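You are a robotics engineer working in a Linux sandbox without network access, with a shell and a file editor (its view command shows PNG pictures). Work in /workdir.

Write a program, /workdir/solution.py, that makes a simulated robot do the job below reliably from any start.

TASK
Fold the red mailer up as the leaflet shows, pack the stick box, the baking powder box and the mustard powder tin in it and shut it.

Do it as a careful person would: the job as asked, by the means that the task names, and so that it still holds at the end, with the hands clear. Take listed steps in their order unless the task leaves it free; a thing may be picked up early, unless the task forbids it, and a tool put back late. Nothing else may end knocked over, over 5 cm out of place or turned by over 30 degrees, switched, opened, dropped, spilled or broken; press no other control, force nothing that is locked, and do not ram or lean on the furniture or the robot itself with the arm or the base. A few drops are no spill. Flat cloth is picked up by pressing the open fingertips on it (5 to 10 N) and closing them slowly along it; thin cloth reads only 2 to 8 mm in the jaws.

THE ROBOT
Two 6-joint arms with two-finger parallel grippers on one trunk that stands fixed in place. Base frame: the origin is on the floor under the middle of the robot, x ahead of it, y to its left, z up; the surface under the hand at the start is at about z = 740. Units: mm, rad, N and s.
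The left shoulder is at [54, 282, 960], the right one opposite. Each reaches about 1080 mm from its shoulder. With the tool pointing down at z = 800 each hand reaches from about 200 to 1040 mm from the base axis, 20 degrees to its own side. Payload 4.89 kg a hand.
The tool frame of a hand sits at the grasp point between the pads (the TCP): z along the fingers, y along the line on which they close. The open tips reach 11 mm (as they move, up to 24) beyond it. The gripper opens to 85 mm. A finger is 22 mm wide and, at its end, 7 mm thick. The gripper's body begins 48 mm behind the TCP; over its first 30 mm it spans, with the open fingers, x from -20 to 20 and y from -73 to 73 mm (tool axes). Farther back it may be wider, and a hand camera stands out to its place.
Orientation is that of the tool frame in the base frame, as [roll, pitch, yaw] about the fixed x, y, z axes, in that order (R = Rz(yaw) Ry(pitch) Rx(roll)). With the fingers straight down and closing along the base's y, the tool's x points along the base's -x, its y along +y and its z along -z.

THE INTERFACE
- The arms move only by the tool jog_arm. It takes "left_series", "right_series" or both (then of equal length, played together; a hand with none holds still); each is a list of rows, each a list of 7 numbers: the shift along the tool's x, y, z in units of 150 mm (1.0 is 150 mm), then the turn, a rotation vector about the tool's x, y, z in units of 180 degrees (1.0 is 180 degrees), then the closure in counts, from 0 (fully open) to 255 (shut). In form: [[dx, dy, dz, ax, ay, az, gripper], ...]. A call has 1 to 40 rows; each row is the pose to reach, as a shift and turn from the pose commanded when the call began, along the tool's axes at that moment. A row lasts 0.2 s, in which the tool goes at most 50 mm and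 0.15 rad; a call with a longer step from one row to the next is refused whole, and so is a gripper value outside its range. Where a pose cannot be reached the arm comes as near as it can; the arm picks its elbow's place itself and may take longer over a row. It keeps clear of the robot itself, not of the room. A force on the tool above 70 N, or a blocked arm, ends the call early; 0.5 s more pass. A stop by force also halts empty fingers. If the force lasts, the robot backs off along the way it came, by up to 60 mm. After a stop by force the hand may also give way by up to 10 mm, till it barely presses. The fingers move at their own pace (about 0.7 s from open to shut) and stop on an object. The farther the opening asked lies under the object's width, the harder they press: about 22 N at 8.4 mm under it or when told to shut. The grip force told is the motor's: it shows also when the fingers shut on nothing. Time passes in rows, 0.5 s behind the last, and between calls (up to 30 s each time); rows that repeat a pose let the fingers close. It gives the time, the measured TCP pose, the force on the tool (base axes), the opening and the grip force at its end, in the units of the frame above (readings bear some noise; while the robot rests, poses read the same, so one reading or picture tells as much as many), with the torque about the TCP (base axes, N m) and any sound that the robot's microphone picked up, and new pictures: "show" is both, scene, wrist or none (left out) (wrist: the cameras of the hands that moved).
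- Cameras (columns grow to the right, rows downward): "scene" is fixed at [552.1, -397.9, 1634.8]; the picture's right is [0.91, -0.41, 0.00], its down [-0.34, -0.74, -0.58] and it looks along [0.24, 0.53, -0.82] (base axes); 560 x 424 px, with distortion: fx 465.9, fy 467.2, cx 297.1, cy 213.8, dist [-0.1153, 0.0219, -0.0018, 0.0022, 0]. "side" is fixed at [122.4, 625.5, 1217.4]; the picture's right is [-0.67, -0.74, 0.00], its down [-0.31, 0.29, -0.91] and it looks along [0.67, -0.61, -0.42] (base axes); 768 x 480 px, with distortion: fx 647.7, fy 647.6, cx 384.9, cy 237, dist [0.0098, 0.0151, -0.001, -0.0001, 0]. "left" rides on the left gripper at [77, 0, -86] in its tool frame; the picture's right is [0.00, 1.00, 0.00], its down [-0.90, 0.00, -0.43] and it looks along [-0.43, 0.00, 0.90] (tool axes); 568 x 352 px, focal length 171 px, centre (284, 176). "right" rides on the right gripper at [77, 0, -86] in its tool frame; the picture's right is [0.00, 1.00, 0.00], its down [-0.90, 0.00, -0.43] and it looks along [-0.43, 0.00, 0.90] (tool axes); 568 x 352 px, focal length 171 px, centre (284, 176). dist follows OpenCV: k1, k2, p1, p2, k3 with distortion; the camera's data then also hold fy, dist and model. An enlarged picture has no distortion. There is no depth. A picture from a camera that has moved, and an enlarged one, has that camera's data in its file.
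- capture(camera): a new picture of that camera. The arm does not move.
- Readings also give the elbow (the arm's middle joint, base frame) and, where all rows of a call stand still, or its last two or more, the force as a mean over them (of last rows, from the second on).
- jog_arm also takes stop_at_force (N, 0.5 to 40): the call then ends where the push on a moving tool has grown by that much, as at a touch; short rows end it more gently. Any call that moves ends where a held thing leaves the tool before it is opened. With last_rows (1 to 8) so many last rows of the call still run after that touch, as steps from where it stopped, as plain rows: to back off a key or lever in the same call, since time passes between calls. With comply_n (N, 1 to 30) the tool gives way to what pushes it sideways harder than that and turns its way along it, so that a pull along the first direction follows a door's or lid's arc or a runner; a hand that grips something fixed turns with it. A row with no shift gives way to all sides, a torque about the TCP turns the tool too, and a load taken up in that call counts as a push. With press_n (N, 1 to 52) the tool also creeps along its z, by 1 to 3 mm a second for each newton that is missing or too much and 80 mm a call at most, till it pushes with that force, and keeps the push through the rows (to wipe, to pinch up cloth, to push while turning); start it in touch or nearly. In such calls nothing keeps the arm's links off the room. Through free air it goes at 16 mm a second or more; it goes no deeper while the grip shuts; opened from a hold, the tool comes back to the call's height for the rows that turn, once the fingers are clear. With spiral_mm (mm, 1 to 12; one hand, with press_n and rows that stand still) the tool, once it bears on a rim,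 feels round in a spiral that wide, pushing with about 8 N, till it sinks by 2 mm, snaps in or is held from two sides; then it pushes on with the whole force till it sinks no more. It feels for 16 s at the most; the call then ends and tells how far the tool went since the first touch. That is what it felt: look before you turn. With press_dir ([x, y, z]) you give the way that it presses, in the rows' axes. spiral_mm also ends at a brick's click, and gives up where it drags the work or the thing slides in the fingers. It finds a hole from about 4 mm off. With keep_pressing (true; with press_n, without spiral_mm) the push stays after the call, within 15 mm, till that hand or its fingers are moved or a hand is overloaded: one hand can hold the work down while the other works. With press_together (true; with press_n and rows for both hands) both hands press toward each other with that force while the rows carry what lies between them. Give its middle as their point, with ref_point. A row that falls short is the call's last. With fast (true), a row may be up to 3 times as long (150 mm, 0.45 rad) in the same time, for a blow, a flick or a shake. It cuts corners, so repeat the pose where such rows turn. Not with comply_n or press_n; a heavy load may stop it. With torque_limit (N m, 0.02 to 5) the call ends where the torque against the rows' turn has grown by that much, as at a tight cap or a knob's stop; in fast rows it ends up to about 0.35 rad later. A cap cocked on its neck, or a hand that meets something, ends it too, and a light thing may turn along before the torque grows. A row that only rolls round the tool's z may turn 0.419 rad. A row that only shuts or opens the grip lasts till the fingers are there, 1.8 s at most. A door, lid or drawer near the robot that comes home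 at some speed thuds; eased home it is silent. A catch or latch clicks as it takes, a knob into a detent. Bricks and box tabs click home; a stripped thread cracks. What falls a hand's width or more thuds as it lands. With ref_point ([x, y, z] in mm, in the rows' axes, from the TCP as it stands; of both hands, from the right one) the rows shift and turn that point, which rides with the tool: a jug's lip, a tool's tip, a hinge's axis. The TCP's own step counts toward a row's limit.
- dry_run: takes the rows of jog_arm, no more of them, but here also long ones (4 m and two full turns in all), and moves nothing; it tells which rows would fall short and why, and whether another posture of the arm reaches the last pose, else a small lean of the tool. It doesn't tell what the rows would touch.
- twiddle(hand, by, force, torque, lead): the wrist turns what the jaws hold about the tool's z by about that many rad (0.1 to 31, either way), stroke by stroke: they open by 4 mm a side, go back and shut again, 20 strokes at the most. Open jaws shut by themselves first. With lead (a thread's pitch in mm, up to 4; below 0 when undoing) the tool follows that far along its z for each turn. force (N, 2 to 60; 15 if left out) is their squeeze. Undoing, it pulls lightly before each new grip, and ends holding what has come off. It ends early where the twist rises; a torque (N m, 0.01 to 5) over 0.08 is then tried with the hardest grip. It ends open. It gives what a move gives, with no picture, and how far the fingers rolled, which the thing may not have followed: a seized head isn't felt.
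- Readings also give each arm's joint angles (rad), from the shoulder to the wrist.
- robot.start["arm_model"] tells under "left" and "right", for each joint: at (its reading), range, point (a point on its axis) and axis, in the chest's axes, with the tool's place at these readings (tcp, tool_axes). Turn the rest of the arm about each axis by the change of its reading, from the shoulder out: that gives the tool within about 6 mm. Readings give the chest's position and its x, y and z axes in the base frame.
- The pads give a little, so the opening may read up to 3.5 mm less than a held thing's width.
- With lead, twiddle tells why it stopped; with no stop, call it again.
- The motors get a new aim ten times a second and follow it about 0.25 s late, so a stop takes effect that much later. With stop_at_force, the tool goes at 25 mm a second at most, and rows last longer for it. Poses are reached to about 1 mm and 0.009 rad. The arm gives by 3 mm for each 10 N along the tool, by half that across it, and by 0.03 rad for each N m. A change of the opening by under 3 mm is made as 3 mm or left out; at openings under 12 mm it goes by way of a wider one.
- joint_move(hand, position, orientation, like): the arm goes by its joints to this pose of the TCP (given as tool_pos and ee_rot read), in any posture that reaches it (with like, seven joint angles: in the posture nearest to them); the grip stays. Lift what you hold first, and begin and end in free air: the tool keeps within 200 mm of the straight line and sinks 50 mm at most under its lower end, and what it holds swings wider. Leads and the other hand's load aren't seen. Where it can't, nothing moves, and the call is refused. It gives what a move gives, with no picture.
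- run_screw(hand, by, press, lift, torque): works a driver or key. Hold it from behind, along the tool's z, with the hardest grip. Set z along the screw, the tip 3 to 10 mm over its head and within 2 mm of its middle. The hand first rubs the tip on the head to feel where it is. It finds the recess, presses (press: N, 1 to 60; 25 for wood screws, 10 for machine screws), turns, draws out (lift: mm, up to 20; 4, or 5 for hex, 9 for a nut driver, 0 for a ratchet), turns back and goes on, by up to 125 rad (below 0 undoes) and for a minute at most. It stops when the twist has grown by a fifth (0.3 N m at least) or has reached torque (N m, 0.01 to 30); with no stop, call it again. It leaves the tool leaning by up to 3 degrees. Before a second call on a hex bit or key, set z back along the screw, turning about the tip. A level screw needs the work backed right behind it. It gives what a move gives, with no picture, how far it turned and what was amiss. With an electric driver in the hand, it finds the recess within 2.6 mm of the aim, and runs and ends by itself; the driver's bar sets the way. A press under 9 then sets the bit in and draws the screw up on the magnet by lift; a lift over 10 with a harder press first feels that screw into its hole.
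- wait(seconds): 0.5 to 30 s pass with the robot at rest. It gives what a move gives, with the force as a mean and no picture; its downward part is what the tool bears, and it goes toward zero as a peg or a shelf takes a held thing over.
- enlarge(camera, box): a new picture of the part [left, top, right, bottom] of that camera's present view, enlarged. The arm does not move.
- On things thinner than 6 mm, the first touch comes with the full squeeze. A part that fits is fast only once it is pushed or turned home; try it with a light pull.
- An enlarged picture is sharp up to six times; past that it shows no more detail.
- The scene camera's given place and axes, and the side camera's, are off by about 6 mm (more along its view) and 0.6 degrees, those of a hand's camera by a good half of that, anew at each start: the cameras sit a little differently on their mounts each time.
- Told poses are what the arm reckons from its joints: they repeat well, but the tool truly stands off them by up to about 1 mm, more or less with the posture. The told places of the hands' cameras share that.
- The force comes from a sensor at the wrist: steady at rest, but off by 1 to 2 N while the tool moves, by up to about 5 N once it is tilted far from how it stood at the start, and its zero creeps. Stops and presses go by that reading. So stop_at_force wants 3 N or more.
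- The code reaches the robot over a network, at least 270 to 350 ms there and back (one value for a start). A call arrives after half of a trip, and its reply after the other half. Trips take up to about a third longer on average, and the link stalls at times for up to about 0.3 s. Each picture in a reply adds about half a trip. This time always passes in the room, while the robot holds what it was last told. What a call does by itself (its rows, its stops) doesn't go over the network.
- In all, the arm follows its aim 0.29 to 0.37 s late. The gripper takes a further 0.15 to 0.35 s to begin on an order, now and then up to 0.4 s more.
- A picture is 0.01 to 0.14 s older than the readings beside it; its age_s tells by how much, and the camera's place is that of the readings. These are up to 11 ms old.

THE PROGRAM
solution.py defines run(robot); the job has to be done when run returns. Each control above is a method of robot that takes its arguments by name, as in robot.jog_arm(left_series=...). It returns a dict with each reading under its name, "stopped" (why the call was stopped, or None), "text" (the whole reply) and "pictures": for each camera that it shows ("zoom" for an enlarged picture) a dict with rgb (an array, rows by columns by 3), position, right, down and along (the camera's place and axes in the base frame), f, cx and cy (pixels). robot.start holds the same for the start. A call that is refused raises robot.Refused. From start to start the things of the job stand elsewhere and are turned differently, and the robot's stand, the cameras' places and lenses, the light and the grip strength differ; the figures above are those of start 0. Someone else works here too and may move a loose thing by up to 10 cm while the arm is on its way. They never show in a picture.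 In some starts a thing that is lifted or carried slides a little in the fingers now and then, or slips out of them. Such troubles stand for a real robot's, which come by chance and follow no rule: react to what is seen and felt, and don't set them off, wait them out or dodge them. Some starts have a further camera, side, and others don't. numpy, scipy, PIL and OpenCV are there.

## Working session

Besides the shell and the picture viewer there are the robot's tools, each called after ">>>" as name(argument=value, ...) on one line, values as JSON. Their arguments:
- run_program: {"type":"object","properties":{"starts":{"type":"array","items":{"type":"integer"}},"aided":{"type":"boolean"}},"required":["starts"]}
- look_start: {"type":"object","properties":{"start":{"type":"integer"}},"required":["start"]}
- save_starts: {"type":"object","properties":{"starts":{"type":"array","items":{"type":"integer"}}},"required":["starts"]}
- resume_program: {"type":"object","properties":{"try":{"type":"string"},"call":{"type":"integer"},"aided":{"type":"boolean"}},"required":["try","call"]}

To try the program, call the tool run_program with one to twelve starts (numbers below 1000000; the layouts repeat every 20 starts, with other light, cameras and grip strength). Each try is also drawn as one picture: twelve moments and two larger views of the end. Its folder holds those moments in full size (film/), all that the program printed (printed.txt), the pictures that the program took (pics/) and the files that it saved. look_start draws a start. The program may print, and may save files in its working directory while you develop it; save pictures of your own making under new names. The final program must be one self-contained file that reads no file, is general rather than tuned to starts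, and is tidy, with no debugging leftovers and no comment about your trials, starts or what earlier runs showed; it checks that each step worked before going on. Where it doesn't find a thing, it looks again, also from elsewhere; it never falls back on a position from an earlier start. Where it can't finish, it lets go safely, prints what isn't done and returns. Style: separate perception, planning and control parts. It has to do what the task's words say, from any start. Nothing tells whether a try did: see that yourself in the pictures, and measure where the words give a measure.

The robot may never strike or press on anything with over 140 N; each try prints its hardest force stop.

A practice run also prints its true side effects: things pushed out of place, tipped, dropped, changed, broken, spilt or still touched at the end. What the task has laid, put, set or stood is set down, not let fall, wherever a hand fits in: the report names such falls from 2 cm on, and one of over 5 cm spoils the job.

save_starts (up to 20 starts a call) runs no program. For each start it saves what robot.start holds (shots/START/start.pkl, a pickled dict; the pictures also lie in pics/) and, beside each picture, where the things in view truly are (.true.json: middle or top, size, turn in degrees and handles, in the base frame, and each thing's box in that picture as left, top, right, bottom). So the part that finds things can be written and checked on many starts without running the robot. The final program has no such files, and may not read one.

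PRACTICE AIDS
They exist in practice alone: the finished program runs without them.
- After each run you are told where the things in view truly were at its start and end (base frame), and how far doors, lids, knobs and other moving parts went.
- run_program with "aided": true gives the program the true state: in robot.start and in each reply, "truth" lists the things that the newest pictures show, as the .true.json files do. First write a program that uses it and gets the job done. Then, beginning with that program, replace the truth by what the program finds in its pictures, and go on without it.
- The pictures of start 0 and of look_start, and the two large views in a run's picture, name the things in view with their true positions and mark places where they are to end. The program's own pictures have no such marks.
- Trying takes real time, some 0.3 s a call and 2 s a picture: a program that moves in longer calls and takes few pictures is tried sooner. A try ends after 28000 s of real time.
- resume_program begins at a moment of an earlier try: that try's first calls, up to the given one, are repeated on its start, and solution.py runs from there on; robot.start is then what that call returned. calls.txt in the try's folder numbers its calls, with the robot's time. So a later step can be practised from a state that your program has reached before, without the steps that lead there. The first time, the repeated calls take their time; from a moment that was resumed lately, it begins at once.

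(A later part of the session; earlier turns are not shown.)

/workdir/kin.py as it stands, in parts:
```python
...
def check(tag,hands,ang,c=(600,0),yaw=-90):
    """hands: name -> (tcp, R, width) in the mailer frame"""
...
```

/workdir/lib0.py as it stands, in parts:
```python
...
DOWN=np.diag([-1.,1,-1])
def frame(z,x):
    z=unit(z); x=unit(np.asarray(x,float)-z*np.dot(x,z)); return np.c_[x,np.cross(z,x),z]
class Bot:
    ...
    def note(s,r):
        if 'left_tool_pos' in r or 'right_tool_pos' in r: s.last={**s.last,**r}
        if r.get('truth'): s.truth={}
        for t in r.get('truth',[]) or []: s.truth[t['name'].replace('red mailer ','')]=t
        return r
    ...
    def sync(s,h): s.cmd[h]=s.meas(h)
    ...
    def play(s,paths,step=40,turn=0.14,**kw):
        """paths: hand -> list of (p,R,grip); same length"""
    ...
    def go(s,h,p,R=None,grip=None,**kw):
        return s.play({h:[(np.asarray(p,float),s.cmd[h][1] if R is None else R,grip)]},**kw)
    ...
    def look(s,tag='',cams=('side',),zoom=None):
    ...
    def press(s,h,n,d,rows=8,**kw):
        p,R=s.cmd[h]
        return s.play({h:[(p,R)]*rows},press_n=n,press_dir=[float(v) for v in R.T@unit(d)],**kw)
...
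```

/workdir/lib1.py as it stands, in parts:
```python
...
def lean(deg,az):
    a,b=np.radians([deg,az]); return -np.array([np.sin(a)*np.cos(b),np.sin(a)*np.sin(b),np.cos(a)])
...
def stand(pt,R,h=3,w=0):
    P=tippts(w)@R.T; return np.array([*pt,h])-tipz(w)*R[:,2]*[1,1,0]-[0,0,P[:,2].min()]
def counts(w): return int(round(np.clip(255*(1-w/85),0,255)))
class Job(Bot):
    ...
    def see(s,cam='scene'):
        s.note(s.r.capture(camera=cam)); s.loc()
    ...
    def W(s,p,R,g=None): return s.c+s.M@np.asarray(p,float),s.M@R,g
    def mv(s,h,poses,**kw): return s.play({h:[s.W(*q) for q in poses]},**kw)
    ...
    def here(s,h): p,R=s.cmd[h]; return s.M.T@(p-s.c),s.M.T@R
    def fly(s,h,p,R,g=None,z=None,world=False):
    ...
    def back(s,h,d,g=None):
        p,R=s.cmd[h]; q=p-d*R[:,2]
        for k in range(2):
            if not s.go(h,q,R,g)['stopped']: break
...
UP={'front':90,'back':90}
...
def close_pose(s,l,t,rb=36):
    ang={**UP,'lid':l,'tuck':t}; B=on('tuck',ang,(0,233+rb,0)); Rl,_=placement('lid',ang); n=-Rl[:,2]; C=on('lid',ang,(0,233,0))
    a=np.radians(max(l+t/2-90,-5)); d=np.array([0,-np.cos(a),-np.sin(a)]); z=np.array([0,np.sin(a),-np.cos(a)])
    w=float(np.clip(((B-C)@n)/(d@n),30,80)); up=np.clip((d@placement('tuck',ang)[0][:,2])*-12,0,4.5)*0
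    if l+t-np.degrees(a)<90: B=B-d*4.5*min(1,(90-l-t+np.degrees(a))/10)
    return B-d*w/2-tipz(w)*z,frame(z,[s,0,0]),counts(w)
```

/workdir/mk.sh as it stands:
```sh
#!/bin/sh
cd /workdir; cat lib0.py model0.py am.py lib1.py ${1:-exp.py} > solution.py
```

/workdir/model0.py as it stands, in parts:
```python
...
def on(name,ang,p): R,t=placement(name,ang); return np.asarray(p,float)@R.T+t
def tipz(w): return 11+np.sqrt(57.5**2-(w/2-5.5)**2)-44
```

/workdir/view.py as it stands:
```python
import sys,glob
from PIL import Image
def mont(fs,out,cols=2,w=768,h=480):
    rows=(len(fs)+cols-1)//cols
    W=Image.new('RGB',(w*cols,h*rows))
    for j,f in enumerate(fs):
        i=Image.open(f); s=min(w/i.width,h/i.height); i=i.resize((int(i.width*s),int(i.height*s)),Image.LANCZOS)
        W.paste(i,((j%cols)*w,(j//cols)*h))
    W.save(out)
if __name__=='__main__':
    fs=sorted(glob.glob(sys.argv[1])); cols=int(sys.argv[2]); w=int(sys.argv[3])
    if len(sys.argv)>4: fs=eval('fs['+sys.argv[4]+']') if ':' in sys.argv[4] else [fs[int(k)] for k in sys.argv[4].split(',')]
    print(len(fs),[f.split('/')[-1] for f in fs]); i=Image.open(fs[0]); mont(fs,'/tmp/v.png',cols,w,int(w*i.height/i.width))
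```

```bash
cd /workdir; cat > d1.py <<'EOF'
exec(open('kin.py').read())
R=frame(lean(25,-90),[0,-1,0]); H=(stand((-95,-18),R,46,10),R,10)
for l,t,rb in ((-16,41,50),(0,52,52),(12,68,50),(14,85,48),(14,100,46),(14,114,44)):
    p,R,g=close_pose(1,l,t,rb); check(f'{l} {t} w{(255-g)//3}',{'right':(p,R,(255-g)//3),'left':H},{**UP,'wingL':91,'wingR':91,'lid':l,'tuck':t},c=(612,0))
EOF
python3 d1.py
cat > exp.py <<'EOF'
def run(robot):
    b=Job(robot); b.p('start'); b.grip['right']=counts(50); b.grip['left']=255; h='right'
    P=np.array(((-16,41,50),(0,52,52),(12,68,50),(14,85,48),(14,100,46),(14,114,44),(30,114,40),(45,114,38),(55,114,36),(66,114,34)),float)
    p,R,g=close_pose(1,*P[0]); b.fly(h,p+[0,15,25],R,g,z=0); b.mv(h,[(p+[0,15,0],R),(p,R)])
    for i,(A,B) in enumerate(zip(P,P[1:])):
        b.mv(h,[close_pose(1,*(A+(B-A)*x)) for x in np.linspace(0,1,6)[1:]],step=10); b.note(b.r.capture(camera='scene')); b.p(f'{B}')
        if i==4: b.play({'left':[(*b.cmd['left'],counts(24))]*2}); b.back('left',80); b.go('left',b.cmd['left'][0]+[0,100,0]); b.p('free')
    b.look('',zoom=(b.W((0,0,80),DOWN)[0],200),cams=('scene',))
EOF
./mk.sh
```

```text
-16 41 w33     | r q=[ 1.   1.6  1.5 -1.2] tab 258/162 tuck:0@23 | l q=[2.1 3.  1.7 0.4] tab 85/132 fearL:3@24 bearL:11@24 outerL:0@10 topL:0@7 innerL:0@24 | gg 107 ga 129 aa 174
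0 52 w41       | r q=[ 1.2  1.7  1.5 -1.2] tab 248/162 tuck:0@23 | l q=[2.1 3.  1.7 0.4] tab 85/132 fearL:3@24 bearL:11@24 outerL:0@10 topL:0@7 innerL:0@24 | gg 72 ga 89 aa 135
12 68 w49      | r q=[ 1.3  1.8  1.5 -1.1] tab 221/162 lid:5@21 tuck:-0@21 | l q=[2.1 3.  1.7 0.4] tab 85/132 wingL:5@-24 fearL:3@24 bearL:11@24 outerL:0@10 topL:0@7 innerL:0@24 | gg 55 ga 60 aa 99
14 85 w52      | r q=[ 1.3  1.8  1.5 -1.1] tab 204/162 lid:-0@21 tuck:-0@21 | l q=[2.1 3.  1.7 0.4] tab 85/132 tuck:8@-82 wingL:4@-24 fearL:3@24 bearL:11@24 outerL:0@10 topL:0@7 innerL:0@24 | gg 42 ga 52 aa 88
14 100 w49     | r q=[ 1.3  1.9  1.5 -1.1] tab 193/162 lid:-0@21 tuck:-0@21 | l q=[2.1 3.  1.7 0.4] tab 85/132 tuck:8@-72 wingL:4@-24 fearL:3@24 bearL:11@24 outerL:0@10 topL:0@7 innerL:0@24 | gg 39 ga 53 aa 86
14 114 w44     | r q=[ 1.3  1.9  1.5 -1.1] tab 185/162 lid:-0@22 tuck:-0@22 | l q=[2.1 3.  1.7 0.4] tab 85/132 wingL:4@-24 fearL:3@24 bearL:11@24 outerL:0@10 topL:0@7 innerL:0@24 | gg 40 ga 55 aa 86
```

>>> resume_program(try="037_start3", call=294, aided=true)

```text
start 3: the program ran to its end; ended at 695 s after 25 calls; force stops 0; side effects: gift box lid is still touched; gift box flap is still touched; picture: runs/040_start3/film.png
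truly, at the start (base frame, mm): red mailer middle [589.0, -41.0, 741.0], turned -79.0 degrees; stick box middle [727.0, 240.0, 749.0], turned 179.0 degrees; red mailer inside top [593.0, -40.0, 743.0], turned -79.0 degrees; baking powder box middle [676.0, -363.0, 749.0], turned -67.0 degrees; mustard powder tin middle [510.0, -275.0, 749.0], turned 58.0 degrees; red mailer right inner wall middle [627.0, -243.0, 741.0], turned to 0.0 degrees (shut 90.0, open 0.0); red mailer left inner wall middle [550.0, 160.0, 741.0], turned to 0.0 degrees (shut 90.0, open 0.0); red mailer right front ear middle [524.0, -176.0, 741.0], turned to -0.0 degrees (shut 90.0, open 0.0); red mailer left back ear middle [653.0, 94.0, 741.0], turned to 0.0 degrees (shut 90.0, open 0.0); red mailer right wall top middle [621.0, -207.0, 741.0], turned to 0.0 degrees (shut 90.0, open 0.0); red mailer left wall top middle [557.0, 125.0, 741.0], turned to 0.0 degrees (shut 90.0, open 0.0); red mailer left lid wing middle [743.0, 102.0, 741.0], turned to 0.0 degrees (shut 90.0, open 0.0); red mailer left outer wall middle [564.0, 89.0, 741.0], turned to -0.0 degrees (shut 90.0, open 0.0); red mailer right outer wall middle [614.0, -171.0, 741.0], turned to -0.0 degrees (shut 90.0, open 0.0); red mailer left front ear middle [479.0, 60.0, 741.0], turned to -0.0 degrees (shut 90.0, open 0.0); red mailer right back ear middle [698.0, -142.0, 741.0], turned to 0.0 degrees (shut 90.0, open 0.0)
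truly, at the end (base frame, mm): red mailer middle [608.0, 3.0, 742.0], turned -86.0 degrees; stick box middle [715.0, 233.0, 749.0], turned 180.0 degrees; baking powder box middle [676.0, -363.0, 749.0], turned -67.0 degrees; mustard powder tin middle [510.0, -275.0, 749.0], turned 58.0 degrees; red mailer tuck flap middle [566.0, 0.0, 828.0], turned to 118.7 degrees (shut 90.0, open 0.0); red mailer lid middle [614.0, 3.0, 834.0], turned to 61.8 degrees (shut 90.0, open 0.0); red mailer front wall middle [552.0, -1.0, 775.0], turned to 90.3 degrees (shut 90.0, open 0.0); red mailer left lid wing middle [597.0, 89.0, 811.0], turned to 90.7 degrees (shut 90.0, open 0.0); red mailer right lid wing middle [608.0, -84.0, 811.0], turned to 90.6 degrees (shut 90.0, open 0.0); red mailer left wall top middle [601.0, 98.0, 809.0], turned to 88.1 degrees (shut 90.0, open 0.0); red mailer right wall top middle [614.0, -92.0, 809.0], turned to 88.9 degrees (shut 90.0, open 0.0); red mailer back wall middle [664.0, 6.0, 775.0], turned to 91.1 degrees (shut 90.0, open 0.0); red mailer left front ear middle [570.0, 95.0, 774.0], turned to 89.5 degrees (shut 90.0, open 0.0); red mailer left inner wall middle [602.0, 94.0, 776.0], turned to 91.3 degrees (shut 90.0, open 0.0); red mailer right inner wall middle [614.0, -89.0, 776.0], turned to 90.5 degrees (shut 90.0, open 0.0); red mailer left outer wall middle [601.0, 101.0, 775.0], turned to 89.6 degrees (shut 90.0, open 0.0)
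truly, parts that move: red mailer right inner wall turns from 90 (shut) to 0 (open) degrees: 0 at the start, 0 to 90.5 on the way, 90.5 at the end; red mailer left inner wall turns from 90 (shut) to 0 (open) degrees: 0 at the start, 0 to 91.3 on the way, 91.3 at the end; red mailer right front ear turns from 90 (shut) to 0 (open) degrees: -0 at the start, -0 to -0 on the way, -0 at the end; red mailer left back ear turns from 90 (shut) to 0 (open) degrees: 0 at the start, 0 to 0 on the way, 0 at the end; red mailer right wall top turns from 90 (shut) to 0 (open) degrees: 0 at the start, 0 to 89 on the way, 88.9 at the end; red mailer left wall top turns from 90 (shut) to 0 (open) degrees: 0 at the start, 0 to 89.7 on the way, 88.1 at the end; red mailer left lid wing turns from 90 (shut) to 0 (open) degrees: 0 at the start, 0 to 90.7 on the way, 90.7 at the end; red mailer left outer wall turns from 90 (shut) to 0 (open) degrees: -0 at the start, -0 to 89.9 on the way, 89.6 at the end
start F [ 0.5  0.4 -0.5] ([612.0, 3.0, 742.0], -86.0, 0) back=89 fearL=90 front=90 innerL=91 innerR=90 lid=-16 outerL=90 topL=90 tuck=41 wingL=91 wingR=91
[ 0. 52. 52.] F [-0.9  1.2  1.3]  back=91 fearL=90 front=90 innerL=91 innerR=90 outerL=90 topL=90 tuck=48 wingL=91 wingR=91
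[12. 68. 50.] F [-1.4 -0.1  2.8] ([612.0, 3.0, 741.0], -86.0, 0) back=91 fearL=90 front=90 innerL=91 lid=12 outerL=90 topL=90 topR=89 tuck=65 wingL=91 wingR=91
[14. 85. 48.] F [-0.4  0.7  6.8] ([612.0, 3.0, 742.0], -86.0, 0) back=91 fearL=90 front=90 innerL=91 lid=11 outerL=90 topL=89 topR=89 tuck=83 wingL=91 wingR=91
[ 14. 100.  46.] F [-0.8 -1.   4. ] ([612.0, 3.0, 741.0], -86.0, 0) back=91 fearL=90 front=90 innerL=91 lid=13 outerL=90 topL=89 topR=89 tuck=98 wingL=91 wingR=91
[ 14. 114.  44.] F [-0.7 -1.1  3.9] ([612.0, 3.0, 742.0], -86.0, 0) back=91 fearL=90 front=90 innerL=91 lid=12 outerL=90 topL=89 topR=89 tuck=111 wingL=91 wingR=91
free F [-0.3 -0.6  3.8] ([612.0, 3.0, 741.0], -86.0, 0) back=91 fearL=90 front=90 innerL=91 lid=12 outerL=90 topL=88 topR=89 tuck=111 wingL=91 wingR=91
[ 30. 114.  40.] F [-0.7  0.5  6.6]  back=91 fearL=90 front=90 innerL=91 innerR=90 lid=25 topL=88 topR=89 tuck=111 wingL=91 wingR=91
  STOP stopped in row 5 (right hand): the held thing left the tool; the commanded pose is now the measured one
[ 45. 114.  38.] F [0.3 1.5 1.6] ([609.0, 2.0, 742.0], -86.0, 0) back=91 fearL=90 front=90 innerL=91 innerR=90 lid=39 topL=88 topR=89 tuck=118 wingL=91 wingR=91
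[ 55. 114.  36.] F [0.8 1.  2.7] ([608.0, 3.0, 741.0], -86.0, 0) back=91 fearL=90 front=90 innerL=91 innerR=90 lid=50 topL=88 topR=89 tuck=119 wingL=91 wingR=91
[ 66. 114.  34.] F [0.6 0.7 0.8] ([608.0, 3.0, 742.0], -86.0, 0) back=91 fearL=90 front=90 innerL=91 innerR=90 lid=62 topL=88 topR=89 tuck=119 wingL=91 wingR=91
 [608.0, 3.0, 742.0] -86.0 0 BW=91 FW=90 LFE=90 LIW=91 LLW=91 LWT=88 L=62 RIW=90 RLW=91 RWT=89 TF=119
```

```bash
cd /workdir; cat >> lib1.py <<'EOF'
def lid_push(s,l,a,w,ra=31):
    A=on('lid',{**UP,'lid':l},(0,233-ra,0)); a=np.radians(a); d=np.array([0,-np.cos(a),-np.sin(a)]); z=np.array([0,np.sin(a),-np.cos(a)])
    return A+d*w/2-tipz(w)*z,frame(z,[s,0,0]),counts(w)
EOF
cat > exp.py <<'EOF'
def run(robot):
    b=Job(robot); b.p('start'); h='right'; b.grip[h]=counts(40)
    def q(t): b.p(t,h); print('   w',b.last[h+'_gripper_width'],b.here(h)[0],[l for l in b.last['text'].split('\n') if 'heard' in l])
    b.mv(h,[lid_push(1,64,32,42),lid_push(1,66,28,55),lid_push(1,68,24,70),lid_push(1,70,20,85)],step=6); q('open')
    b.mv(h,[lid_push(1,l,15,85) for l in (74,78,82,86)],step=6); q('86')
    b.mv(h,[lid_push(1,l,15,85) for l in (88,90)],step=6); q('90')
    b.press(h,8,[0,0,-1],rows=5); q('press')
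    b.go(h,b.cmd[h][0]+[0,0,40],step=8); b.sync(h); b.go(h,b.cmd[h][0]+[0,-100,150]); b.see(); q('free')
    b.note(b.r.wait(seconds=20)); q('later')
    b.look('',zoom=(b.W((0,0,40),DOWN)[0],150),cams=('scene','side'))
EOF
./mk.sh; tail -2 runs/040_start3/calls.txt
```

```text
318 694.4 s capture
319 694.9 s enlarge
```

>>> resume_program(try="040_start3", call=318, aided=true)

```text
start 3: the program ran to its end; ended at 730 s after 12 calls; force stops 0; side effects: none; picture: runs/041_start3/film.png
truly, at the start (base frame, mm): red mailer middle [589.0, -41.0, 741.0], turned -79.0 degrees; stick box middle [727.0, 240.0, 749.0], turned 179.0 degrees; red mailer inside top [593.0, -40.0, 743.0], turned -79.0 degrees; baking powder box middle [676.0, -363.0, 749.0], turned -67.0 degrees; mustard powder tin middle [510.0, -275.0, 749.0], turned 58.0 degrees; red mailer right inner wall middle [627.0, -243.0, 741.0], turned to 0.0 degrees (shut 90.0, open 0.0); red mailer left inner wall middle [550.0, 160.0, 741.0], turned to 0.0 degrees (shut 90.0, open 0.0); red mailer right front ear middle [524.0, -176.0, 741.0], turned to -0.0 degrees (shut 90.0, open 0.0); red mailer left back ear middle [653.0, 94.0, 741.0], turned to 0.0 degrees (shut 90.0, open 0.0); red mailer right wall top middle [621.0, -207.0, 741.0], turned to 0.0 degrees (shut 90.0, open 0.0); red mailer left wall top middle [557.0, 125.0, 741.0], turned to 0.0 degrees (shut 90.0, open 0.0); red mailer left lid wing middle [743.0, 102.0, 741.0], turned to 0.0 degrees (shut 90.0, open 0.0); red mailer left outer wall middle [564.0, 89.0, 741.0], turned to -0.0 degrees (shut 90.0, open 0.0); red mailer right outer wall middle [614.0, -171.0, 741.0], turned to -0.0 degrees (shut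 90.0, open 0.0); red mailer left front ear middle [479.0, 60.0, 741.0], turned to -0.0 degrees (shut 90.0, open 0.0); red mailer right back ear middle [698.0, -142.0, 741.0], turned to 0.0 degrees (shut 90.0, open 0.0)
truly, at the end (base frame, mm): red mailer middle [595.0, 1.0, 741.0], turned -86.0 degrees; stick box middle [715.0, 233.0, 749.0], turned 180.0 degrees; baking powder box middle [676.0, -363.0, 749.0], turned -67.0 degrees; mustard powder tin middle [510.0, -275.0, 749.0], turned 58.0 degrees; red mailer left lid wing middle [585.0, 88.0, 823.0], turned to 90.7 degrees (shut 90.0, open 0.0); red mailer left wall top middle [587.0, 96.0, 809.0], turned to 88.0 degrees (shut 90.0, open 0.0); red mailer left front ear middle [557.0, 94.0, 773.0], turned to 89.5 degrees (shut 90.0, open 0.0); red mailer left outer wall middle [587.0, 100.0, 775.0], turned to 89.6 degrees (shut 90.0, open 0.0); red mailer tuck flap middle [536.0, -3.0, 866.0], turned to 58.6 degrees (shut 90.0, open 0.0); red mailer right lid wing middle [598.0, -85.0, 823.0], turned to 90.5 degrees (shut 90.0, open 0.0); red mailer lid middle [607.0, 2.0, 843.0], turned to 50.6 degrees (shut 90.0, open 0.0); red mailer right wall top middle [602.0, -94.0, 809.0], turned to 88.8 degrees (shut 90.0, open 0.0); red mailer front wall middle [539.0, -3.0, 775.0], turned to 90.8 degrees (shut 90.0, open 0.0); red mailer right inner wall middle [602.0, -90.0, 776.0], turned to 90.6 degrees (shut 90.0, open 0.0); red mailer right outer wall middle [602.0, -97.0, 775.0], turned to 89.6 degrees (shut 90.0, open 0.0); red mailer back wall middle [650.0, 6.0, 775.0], turned to 91.1 degrees (shut 90.0, open 0.0)
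truly, parts that move: red mailer right inner wall turns from 90 (shut) to 0 (open) degrees: 0 at the start, 0 to 90.6 on the way, 90.6 at the end; red mailer left inner wall turns from 90 (shut) to 0 (open) degrees: 0 at the start, 0 to 91.4 on the way, 91.4 at the end; red mailer right front ear turns from 90 (shut) to 0 (open) degrees: -0 at the start, -0 to -0 on the way, -0 at the end; red mailer left back ear turns from 90 (shut) to 0 (open) degrees: 0 at the start, 0 to 0 on the way, 0 at the end; red mailer right wall top turns from 90 (shut) to 0 (open) degrees: 0 at the start, 0 to 89 on the way, 88.8 at the end; red mailer left wall top turns from 90 (shut) to 0 (open) degrees: 0 at the start, 0 to 89.7 on the way, 88 at the end; red mailer left lid wing turns from 90 (shut) to 0 (open) degrees: 0 at the start, 0 to 90.7 on the way, 90.7 at the end; red mailer left outer wall turns from 90 (shut) to 0 (open) degrees: -0 at the start, -0 to 89.9 on the way, 89.6 at the end
start F [0.8 0.7 0.8] ([608.0, 3.0, 742.0], -86.0, 0) back=91 fearL=90 front=90 innerL=91 innerR=90 lid=62 topL=88 topR=89 tuck=119 wingL=91 wingR=91
open F [0.5 0.4 2.2] ([605.0, 3.0, 741.0], -86.0, 0) back=91 fearL=90 front=90 innerL=91 innerR=90 lid=66 topL=88 topR=89 tuck=69 wingL=91 wingR=91
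   w 85.2 [ -0.  -60.5  92.6] []
86 F [ 0.5 -0.3  2.8]  fearL=90 front=90 innerL=91 innerR=90 lid=83 outerL=90 topL=88 topR=89 tuck=66 wingL=91 wingR=90
   w 85.6 [ -0.  -65.6  75.1] []
90 F [-0.3  0.   7.3]  fearL=90 front=91 innerL=91 innerR=90 lid=86 outerL=90 topL=88 topR=89 tuck=56 wingL=91 wingR=90
   w 85.6 [  0.  -65.9  69.6] []
press F [1.  0.1 7.7]  fearL=90 front=91 innerL=91 innerR=91 lid=86 outerL=90 topL=88 topR=89 tuck=56 wingL=91 wingR=90
   w 85.6 [  0.1 -64.7  71.5] []
free F [ 0.3  0.4 -0.3] ([595.0, 1.0, 741.0], -86.0, 0) fearL=90 front=91 innerL=91 innerR=91 lid=51 outerL=90 topL=88 topR=89 tuck=59 wingL=91 wingR=90
   w 85.2 [ 98.8 -58.6 258.6] []
later F [ 0.2  0.9 -0.5]  fearL=90 front=91 innerL=91 innerR=91 lid=51 outerL=90 topL=88 topR=89 tuck=59 wingL=91 wingR=90
   w 85.2 [ 98.8 -58.6 258.6] []
 [595.0, 1.0, 741.0] -86.0 0 FW=91 LFE=90 LIW=91 LLW=91 LOW=90 LWT=88 L=51 RIW=91 RLW=90 RWT=89 TF=59
```

```bash
cd /workdir; python3 view.py 'runs/041_start3/pics/*zoom.png' 2 600 -2:
```

```text
2 ['396_zoom.png', '398_zoom.png']
```

View /tmp/v.png

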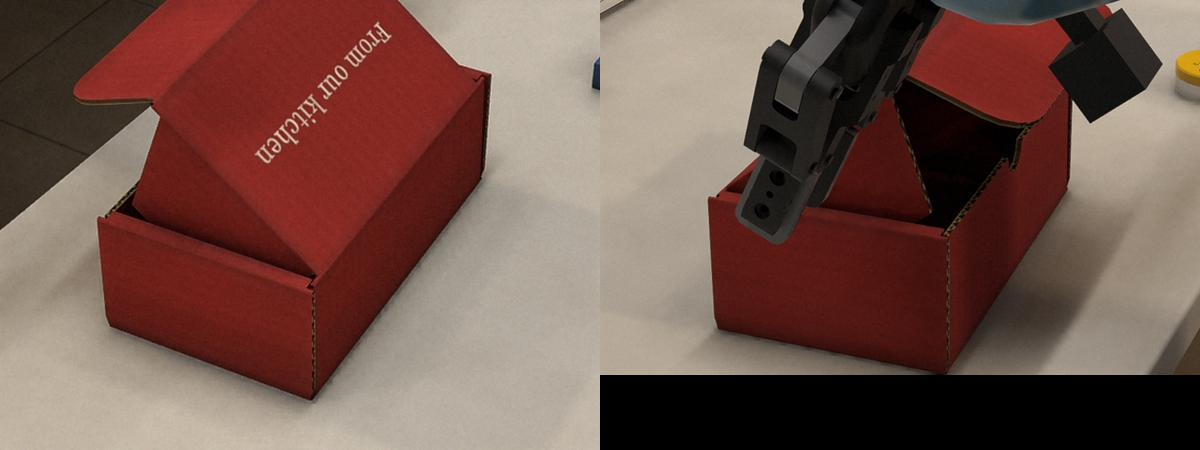

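```bash
cd /workdir; cat > exp.py <<'EOF'
def run(robot):
    b=Job(robot); b.p('start'); h='right'; b.grip[h]=counts(40)
    def q(t): b.p(t,h); print('   w',b.last[h+'_gripper_width'],b.here(h)[0],[l for l in b.last['text'].split('\n') if 'heard' in l])
    b.c[:2]=612,3
    def cp(l,t,rb,ra):
        ang={**UP,'lid':l,'tuck':t}; B=on('tuck',ang,(0,233+rb,0)); A=on('lid',ang,(0,233-ra,0)); d=B-A; w=np.linalg.norm(d); d/=w; z=np.array([0,-d[2],d[1]])
        return (A+B)/2-tipz(w)*z,frame(z,[1,0,0]),counts(w)
    P=np.array(((66,114,34,34),(73,106,27,36),(79,98,17,40)),float)
    for A,B in zip(P,P[1:]): b.mv(h,[cp(*(A+(B-A)*x)) for x in np.linspace(0,1,6)[1:]],step=10); q(f'{B}')
    b.look('',zoom=(b.W((0,-40,70),DOWN)[0],100),cams=('scene',)); b.note(b.r.capture(camera='scene'))
    b.mv(h,[lid_push(1,79+3*x,12,46+39*x,40) for x in np.linspace(0,1,10)],step=6); q('open')
    b.mv(h,[lid_push(1,l,12,85,40) for l in (85,88,90)],step=6); q('90')
    b.press(h,10,[0,0,-1],rows=5); q('press')
    b.go(h,b.cmd[h][0]+[0,0,40],step=8); b.sync(h); b.go(h,b.cmd[h][0]+[0,-100,150]); b.see(); q('free')
    b.note(b.r.wait(seconds=20)); q('later')
    b.look('',zoom=(b.W((0,0,40),DOWN)[0],150),cams=('scene',))
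EOF
./mk.sh
```

```text
(no output)
```

>>> resume_program(try="040_start3", call=318, aided=true)

```text
start 3: the program ran to its end; ended at 733 s after 13 calls; force stops 0; side effects: none; picture: runs/042_start3/film.png
truly, at the start (base frame, mm): red mailer middle [589.0, -41.0, 741.0], turned -79.0 degrees; stick box middle [727.0, 240.0, 749.0], turned 179.0 degrees; red mailer inside top [593.0, -40.0, 743.0], turned -79.0 degrees; baking powder box middle [676.0, -363.0, 749.0], turned -67.0 degrees; mustard powder tin middle [510.0, -275.0, 749.0], turned 58.0 degrees; red mailer right inner wall middle [627.0, -243.0, 741.0], turned to 0.0 degrees (shut 90.0, open 0.0); red mailer left inner wall middle [550.0, 160.0, 741.0], turned to 0.0 degrees (shut 90.0, open 0.0); red mailer right front ear middle [524.0, -176.0, 741.0], turned to -0.0 degrees (shut 90.0, open 0.0); red mailer left back ear middle [653.0, 94.0, 741.0], turned to 0.0 degrees (shut 90.0, open 0.0); red mailer right wall top middle [621.0, -207.0, 741.0], turned to 0.0 degrees (shut 90.0, open 0.0); red mailer left wall top middle [557.0, 125.0, 741.0], turned to 0.0 degrees (shut 90.0, open 0.0); red mailer left lid wing middle [743.0, 102.0, 741.0], turned to 0.0 degrees (shut 90.0, open 0.0); red mailer left outer wall middle [564.0, 89.0, 741.0], turned to -0.0 degrees (shut 90.0, open 0.0); red mailer right outer wall middle [614.0, -171.0, 741.0], turned to -0.0 degrees (shut 90.0, open 0.0); red mailer left front ear middle [479.0, 60.0, 741.0], turned to -0.0 degrees (shut 90.0, open 0.0); red mailer right back ear middle [698.0, -142.0, 741.0], turned to 0.0 degrees (shut 90.0, open 0.0)
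truly, at the end (base frame, mm): red mailer middle [611.0, 3.0, 741.0], turned -86.0 degrees; stick box middle [715.0, 233.0, 749.0], turned 180.0 degrees; baking powder box middle [676.0, -363.0, 749.0], turned -67.0 degrees; mustard powder tin middle [510.0, -275.0, 749.0], turned 58.0 degrees; red mailer left wall top middle [604.0, 98.0, 809.0], turned to 88.0 degrees (shut 90.0, open 0.0); red mailer left outer wall middle [604.0, 101.0, 775.0], turned to 89.6 degrees (shut 90.0, open 0.0); red mailer left lid wing middle [606.0, 89.0, 781.0], turned to 90.7 degrees (shut 90.0, open 0.0); red mailer left inner wall middle [605.0, 94.0, 776.0], turned to 91.3 degrees (shut 90.0, open 0.0); red mailer right wall top middle [617.0, -92.0, 809.0], turned to 88.9 degrees (shut 90.0, open 0.0); red mailer lid middle [611.0, 3.0, 806.0], turned to 91.3 degrees (shut 90.0, open 0.0); red mailer right lid wing middle [618.0, -84.0, 781.0], turned to 90.5 degrees (shut 90.0, open 0.0); red mailer front wall middle [554.0, -1.0, 775.0], turned to 89.3 degrees (shut 90.0, open 0.0); red mailer tuck flap middle [557.0, -1.0, 774.0], turned to 88.3 degrees (shut 90.0, open 0.0); red mailer right inner wall middle [617.0, -88.0, 776.0], turned to 90.5 degrees (shut 90.0, open 0.0); red mailer right outer wall middle [618.0, -95.0, 775.0], turned to 89.6 degrees (shut 90.0, open 0.0); red mailer back wall middle [667.0, 7.0, 775.0], turned to 91.1 degrees (shut 90.0, open 0.0)
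truly, parts that move: red mailer right inner wall turns from 90 (shut) to 0 (open) degrees: 0 at the start, 0 to 90.5 on the way, 90.5 at the end; red mailer left inner wall turns from 90 (shut) to 0 (open) degrees: 0 at the start, 0 to 91.3 on the way, 91.3 at the end; red mailer right front ear turns from 90 (shut) to 0 (open) degrees: -0 at the start, -0 to -0 on the way, -0 at the end; red mailer left back ear turns from 90 (shut) to 0 (open) degrees: 0 at the start, 0 to 0 on the way, 0 at the end; red mailer right wall top turns from 90 (shut) to 0 (open) degrees: 0 at the start, 0 to 88.9 on the way, 88.9 at the end; red mailer left wall top turns from 90 (shut) to 0 (open) degrees: 0 at the start, 0 to 88.1 on the way, 88 at the end; red mailer left lid wing turns from 90 (shut) to 0 (open) degrees: 0 at the start, 0 to 90.7 on the way, 90.7 at the end; red mailer left outer wall turns from 90 (shut) to 0 (open) degrees: -0 at the start, -0 to 89.6 on the way, 89.6 at the end
start F [0.8 0.8 0.8] ([608.0, 3.0, 742.0], -86.0, 0) back=91 front=90 innerL=91 innerR=90 lid=62 outerL=90 outerR=90 topL=88 topR=89 tuck=119 wingL=91 wingR=91
[ 73. 106.  27.  36.] F [-0.8 -0.1  2.7] ([611.0, 3.0, 741.0], -86.0, 0) back=91 front=90 innerL=91 innerR=90 lid=70 outerL=90 outerR=90 topL=88 topR=89 tuck=110 wingL=91 wingR=91
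   w 40.8 [  0.  -41.6 102.7] []
[79. 98. 17. 40.] F [-0.2 -0.4  2.2] ([613.0, 3.0, 741.0], -86.0, 0) back=91 front=90 innerL=91 innerR=90 lid=76 outerL=90 outerR=90 topL=88 topR=89 tuck=101 wingL=91 wingR=90
   w 43.6 [  0.  -37.9  99.4] []
 [613.0, 3.0, 741.0] -86.0 0 BW=91 FW=90 LIW=91 LLW=91 LOW=90 LWT=88 L=76 RIW=90 RLW=90 ROW=90 RWT=89 TF=101
open F [0.2 1.8 2. ] ([612.0, 3.0, 741.0], -86.0, 0) back=91 front=90 innerL=91 innerR=90 lid=80 outerL=90 outerR=90 topL=88 topR=89 tuck=99 wingL=91 wingR=90
   w 85.2 [ -0.  -56.   81.6] []
90 F [0.4 0.5 2.5] ([611.0, 3.0, 741.0], -86.0, 0) back=91 front=89 innerL=91 innerR=90 lid=88 outerL=90 outerR=90 topL=88 topR=89 tuck=91 wingL=91 wingR=90
   w 85.2 [  0.  -56.9  71.9] []
press F [1.1 0.6 7.3]  back=91 front=89 innerL=91 innerR=90 lid=91 outerL=90 outerR=90 topL=88 topR=89 tuck=88 wingL=91 wingR=90
   w 85.6 [  0.1 -55.9  67.2] []
free F [ 0.2  0.8 -0.3]  back=91 front=89 innerL=91 innerR=90 lid=91 outerL=90 outerR=90 topL=88 topR=89 tuck=88 wingL=91 wingR=90
   w 85.2 [ 99.1 -62.  253.2] []
later F [ 0.1  0.7 -0.9]  back=91 front=89 innerL=91 innerR=90 lid=91 outerL=90 outerR=90 topL=88 topR=89 tuck=88 wingL=91 wingR=90
   w 85.2 [ 99.1 -62.  253.2] []
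 [611.0, 3.0, 741.0] -86.0 0 BW=91 FW=89 LIW=91 LLW=91 LOW=90 LWT=88 L=91 RIW=90 RLW=90 ROW=90 RWT=89 TF=88
```

```bash
cd /workdir; python3 view.py 'runs/042_start3/pics/*zoom.png' 2 600 -2:
```

```text
2 ['391_zoom.png', '400_zoom.png']
```

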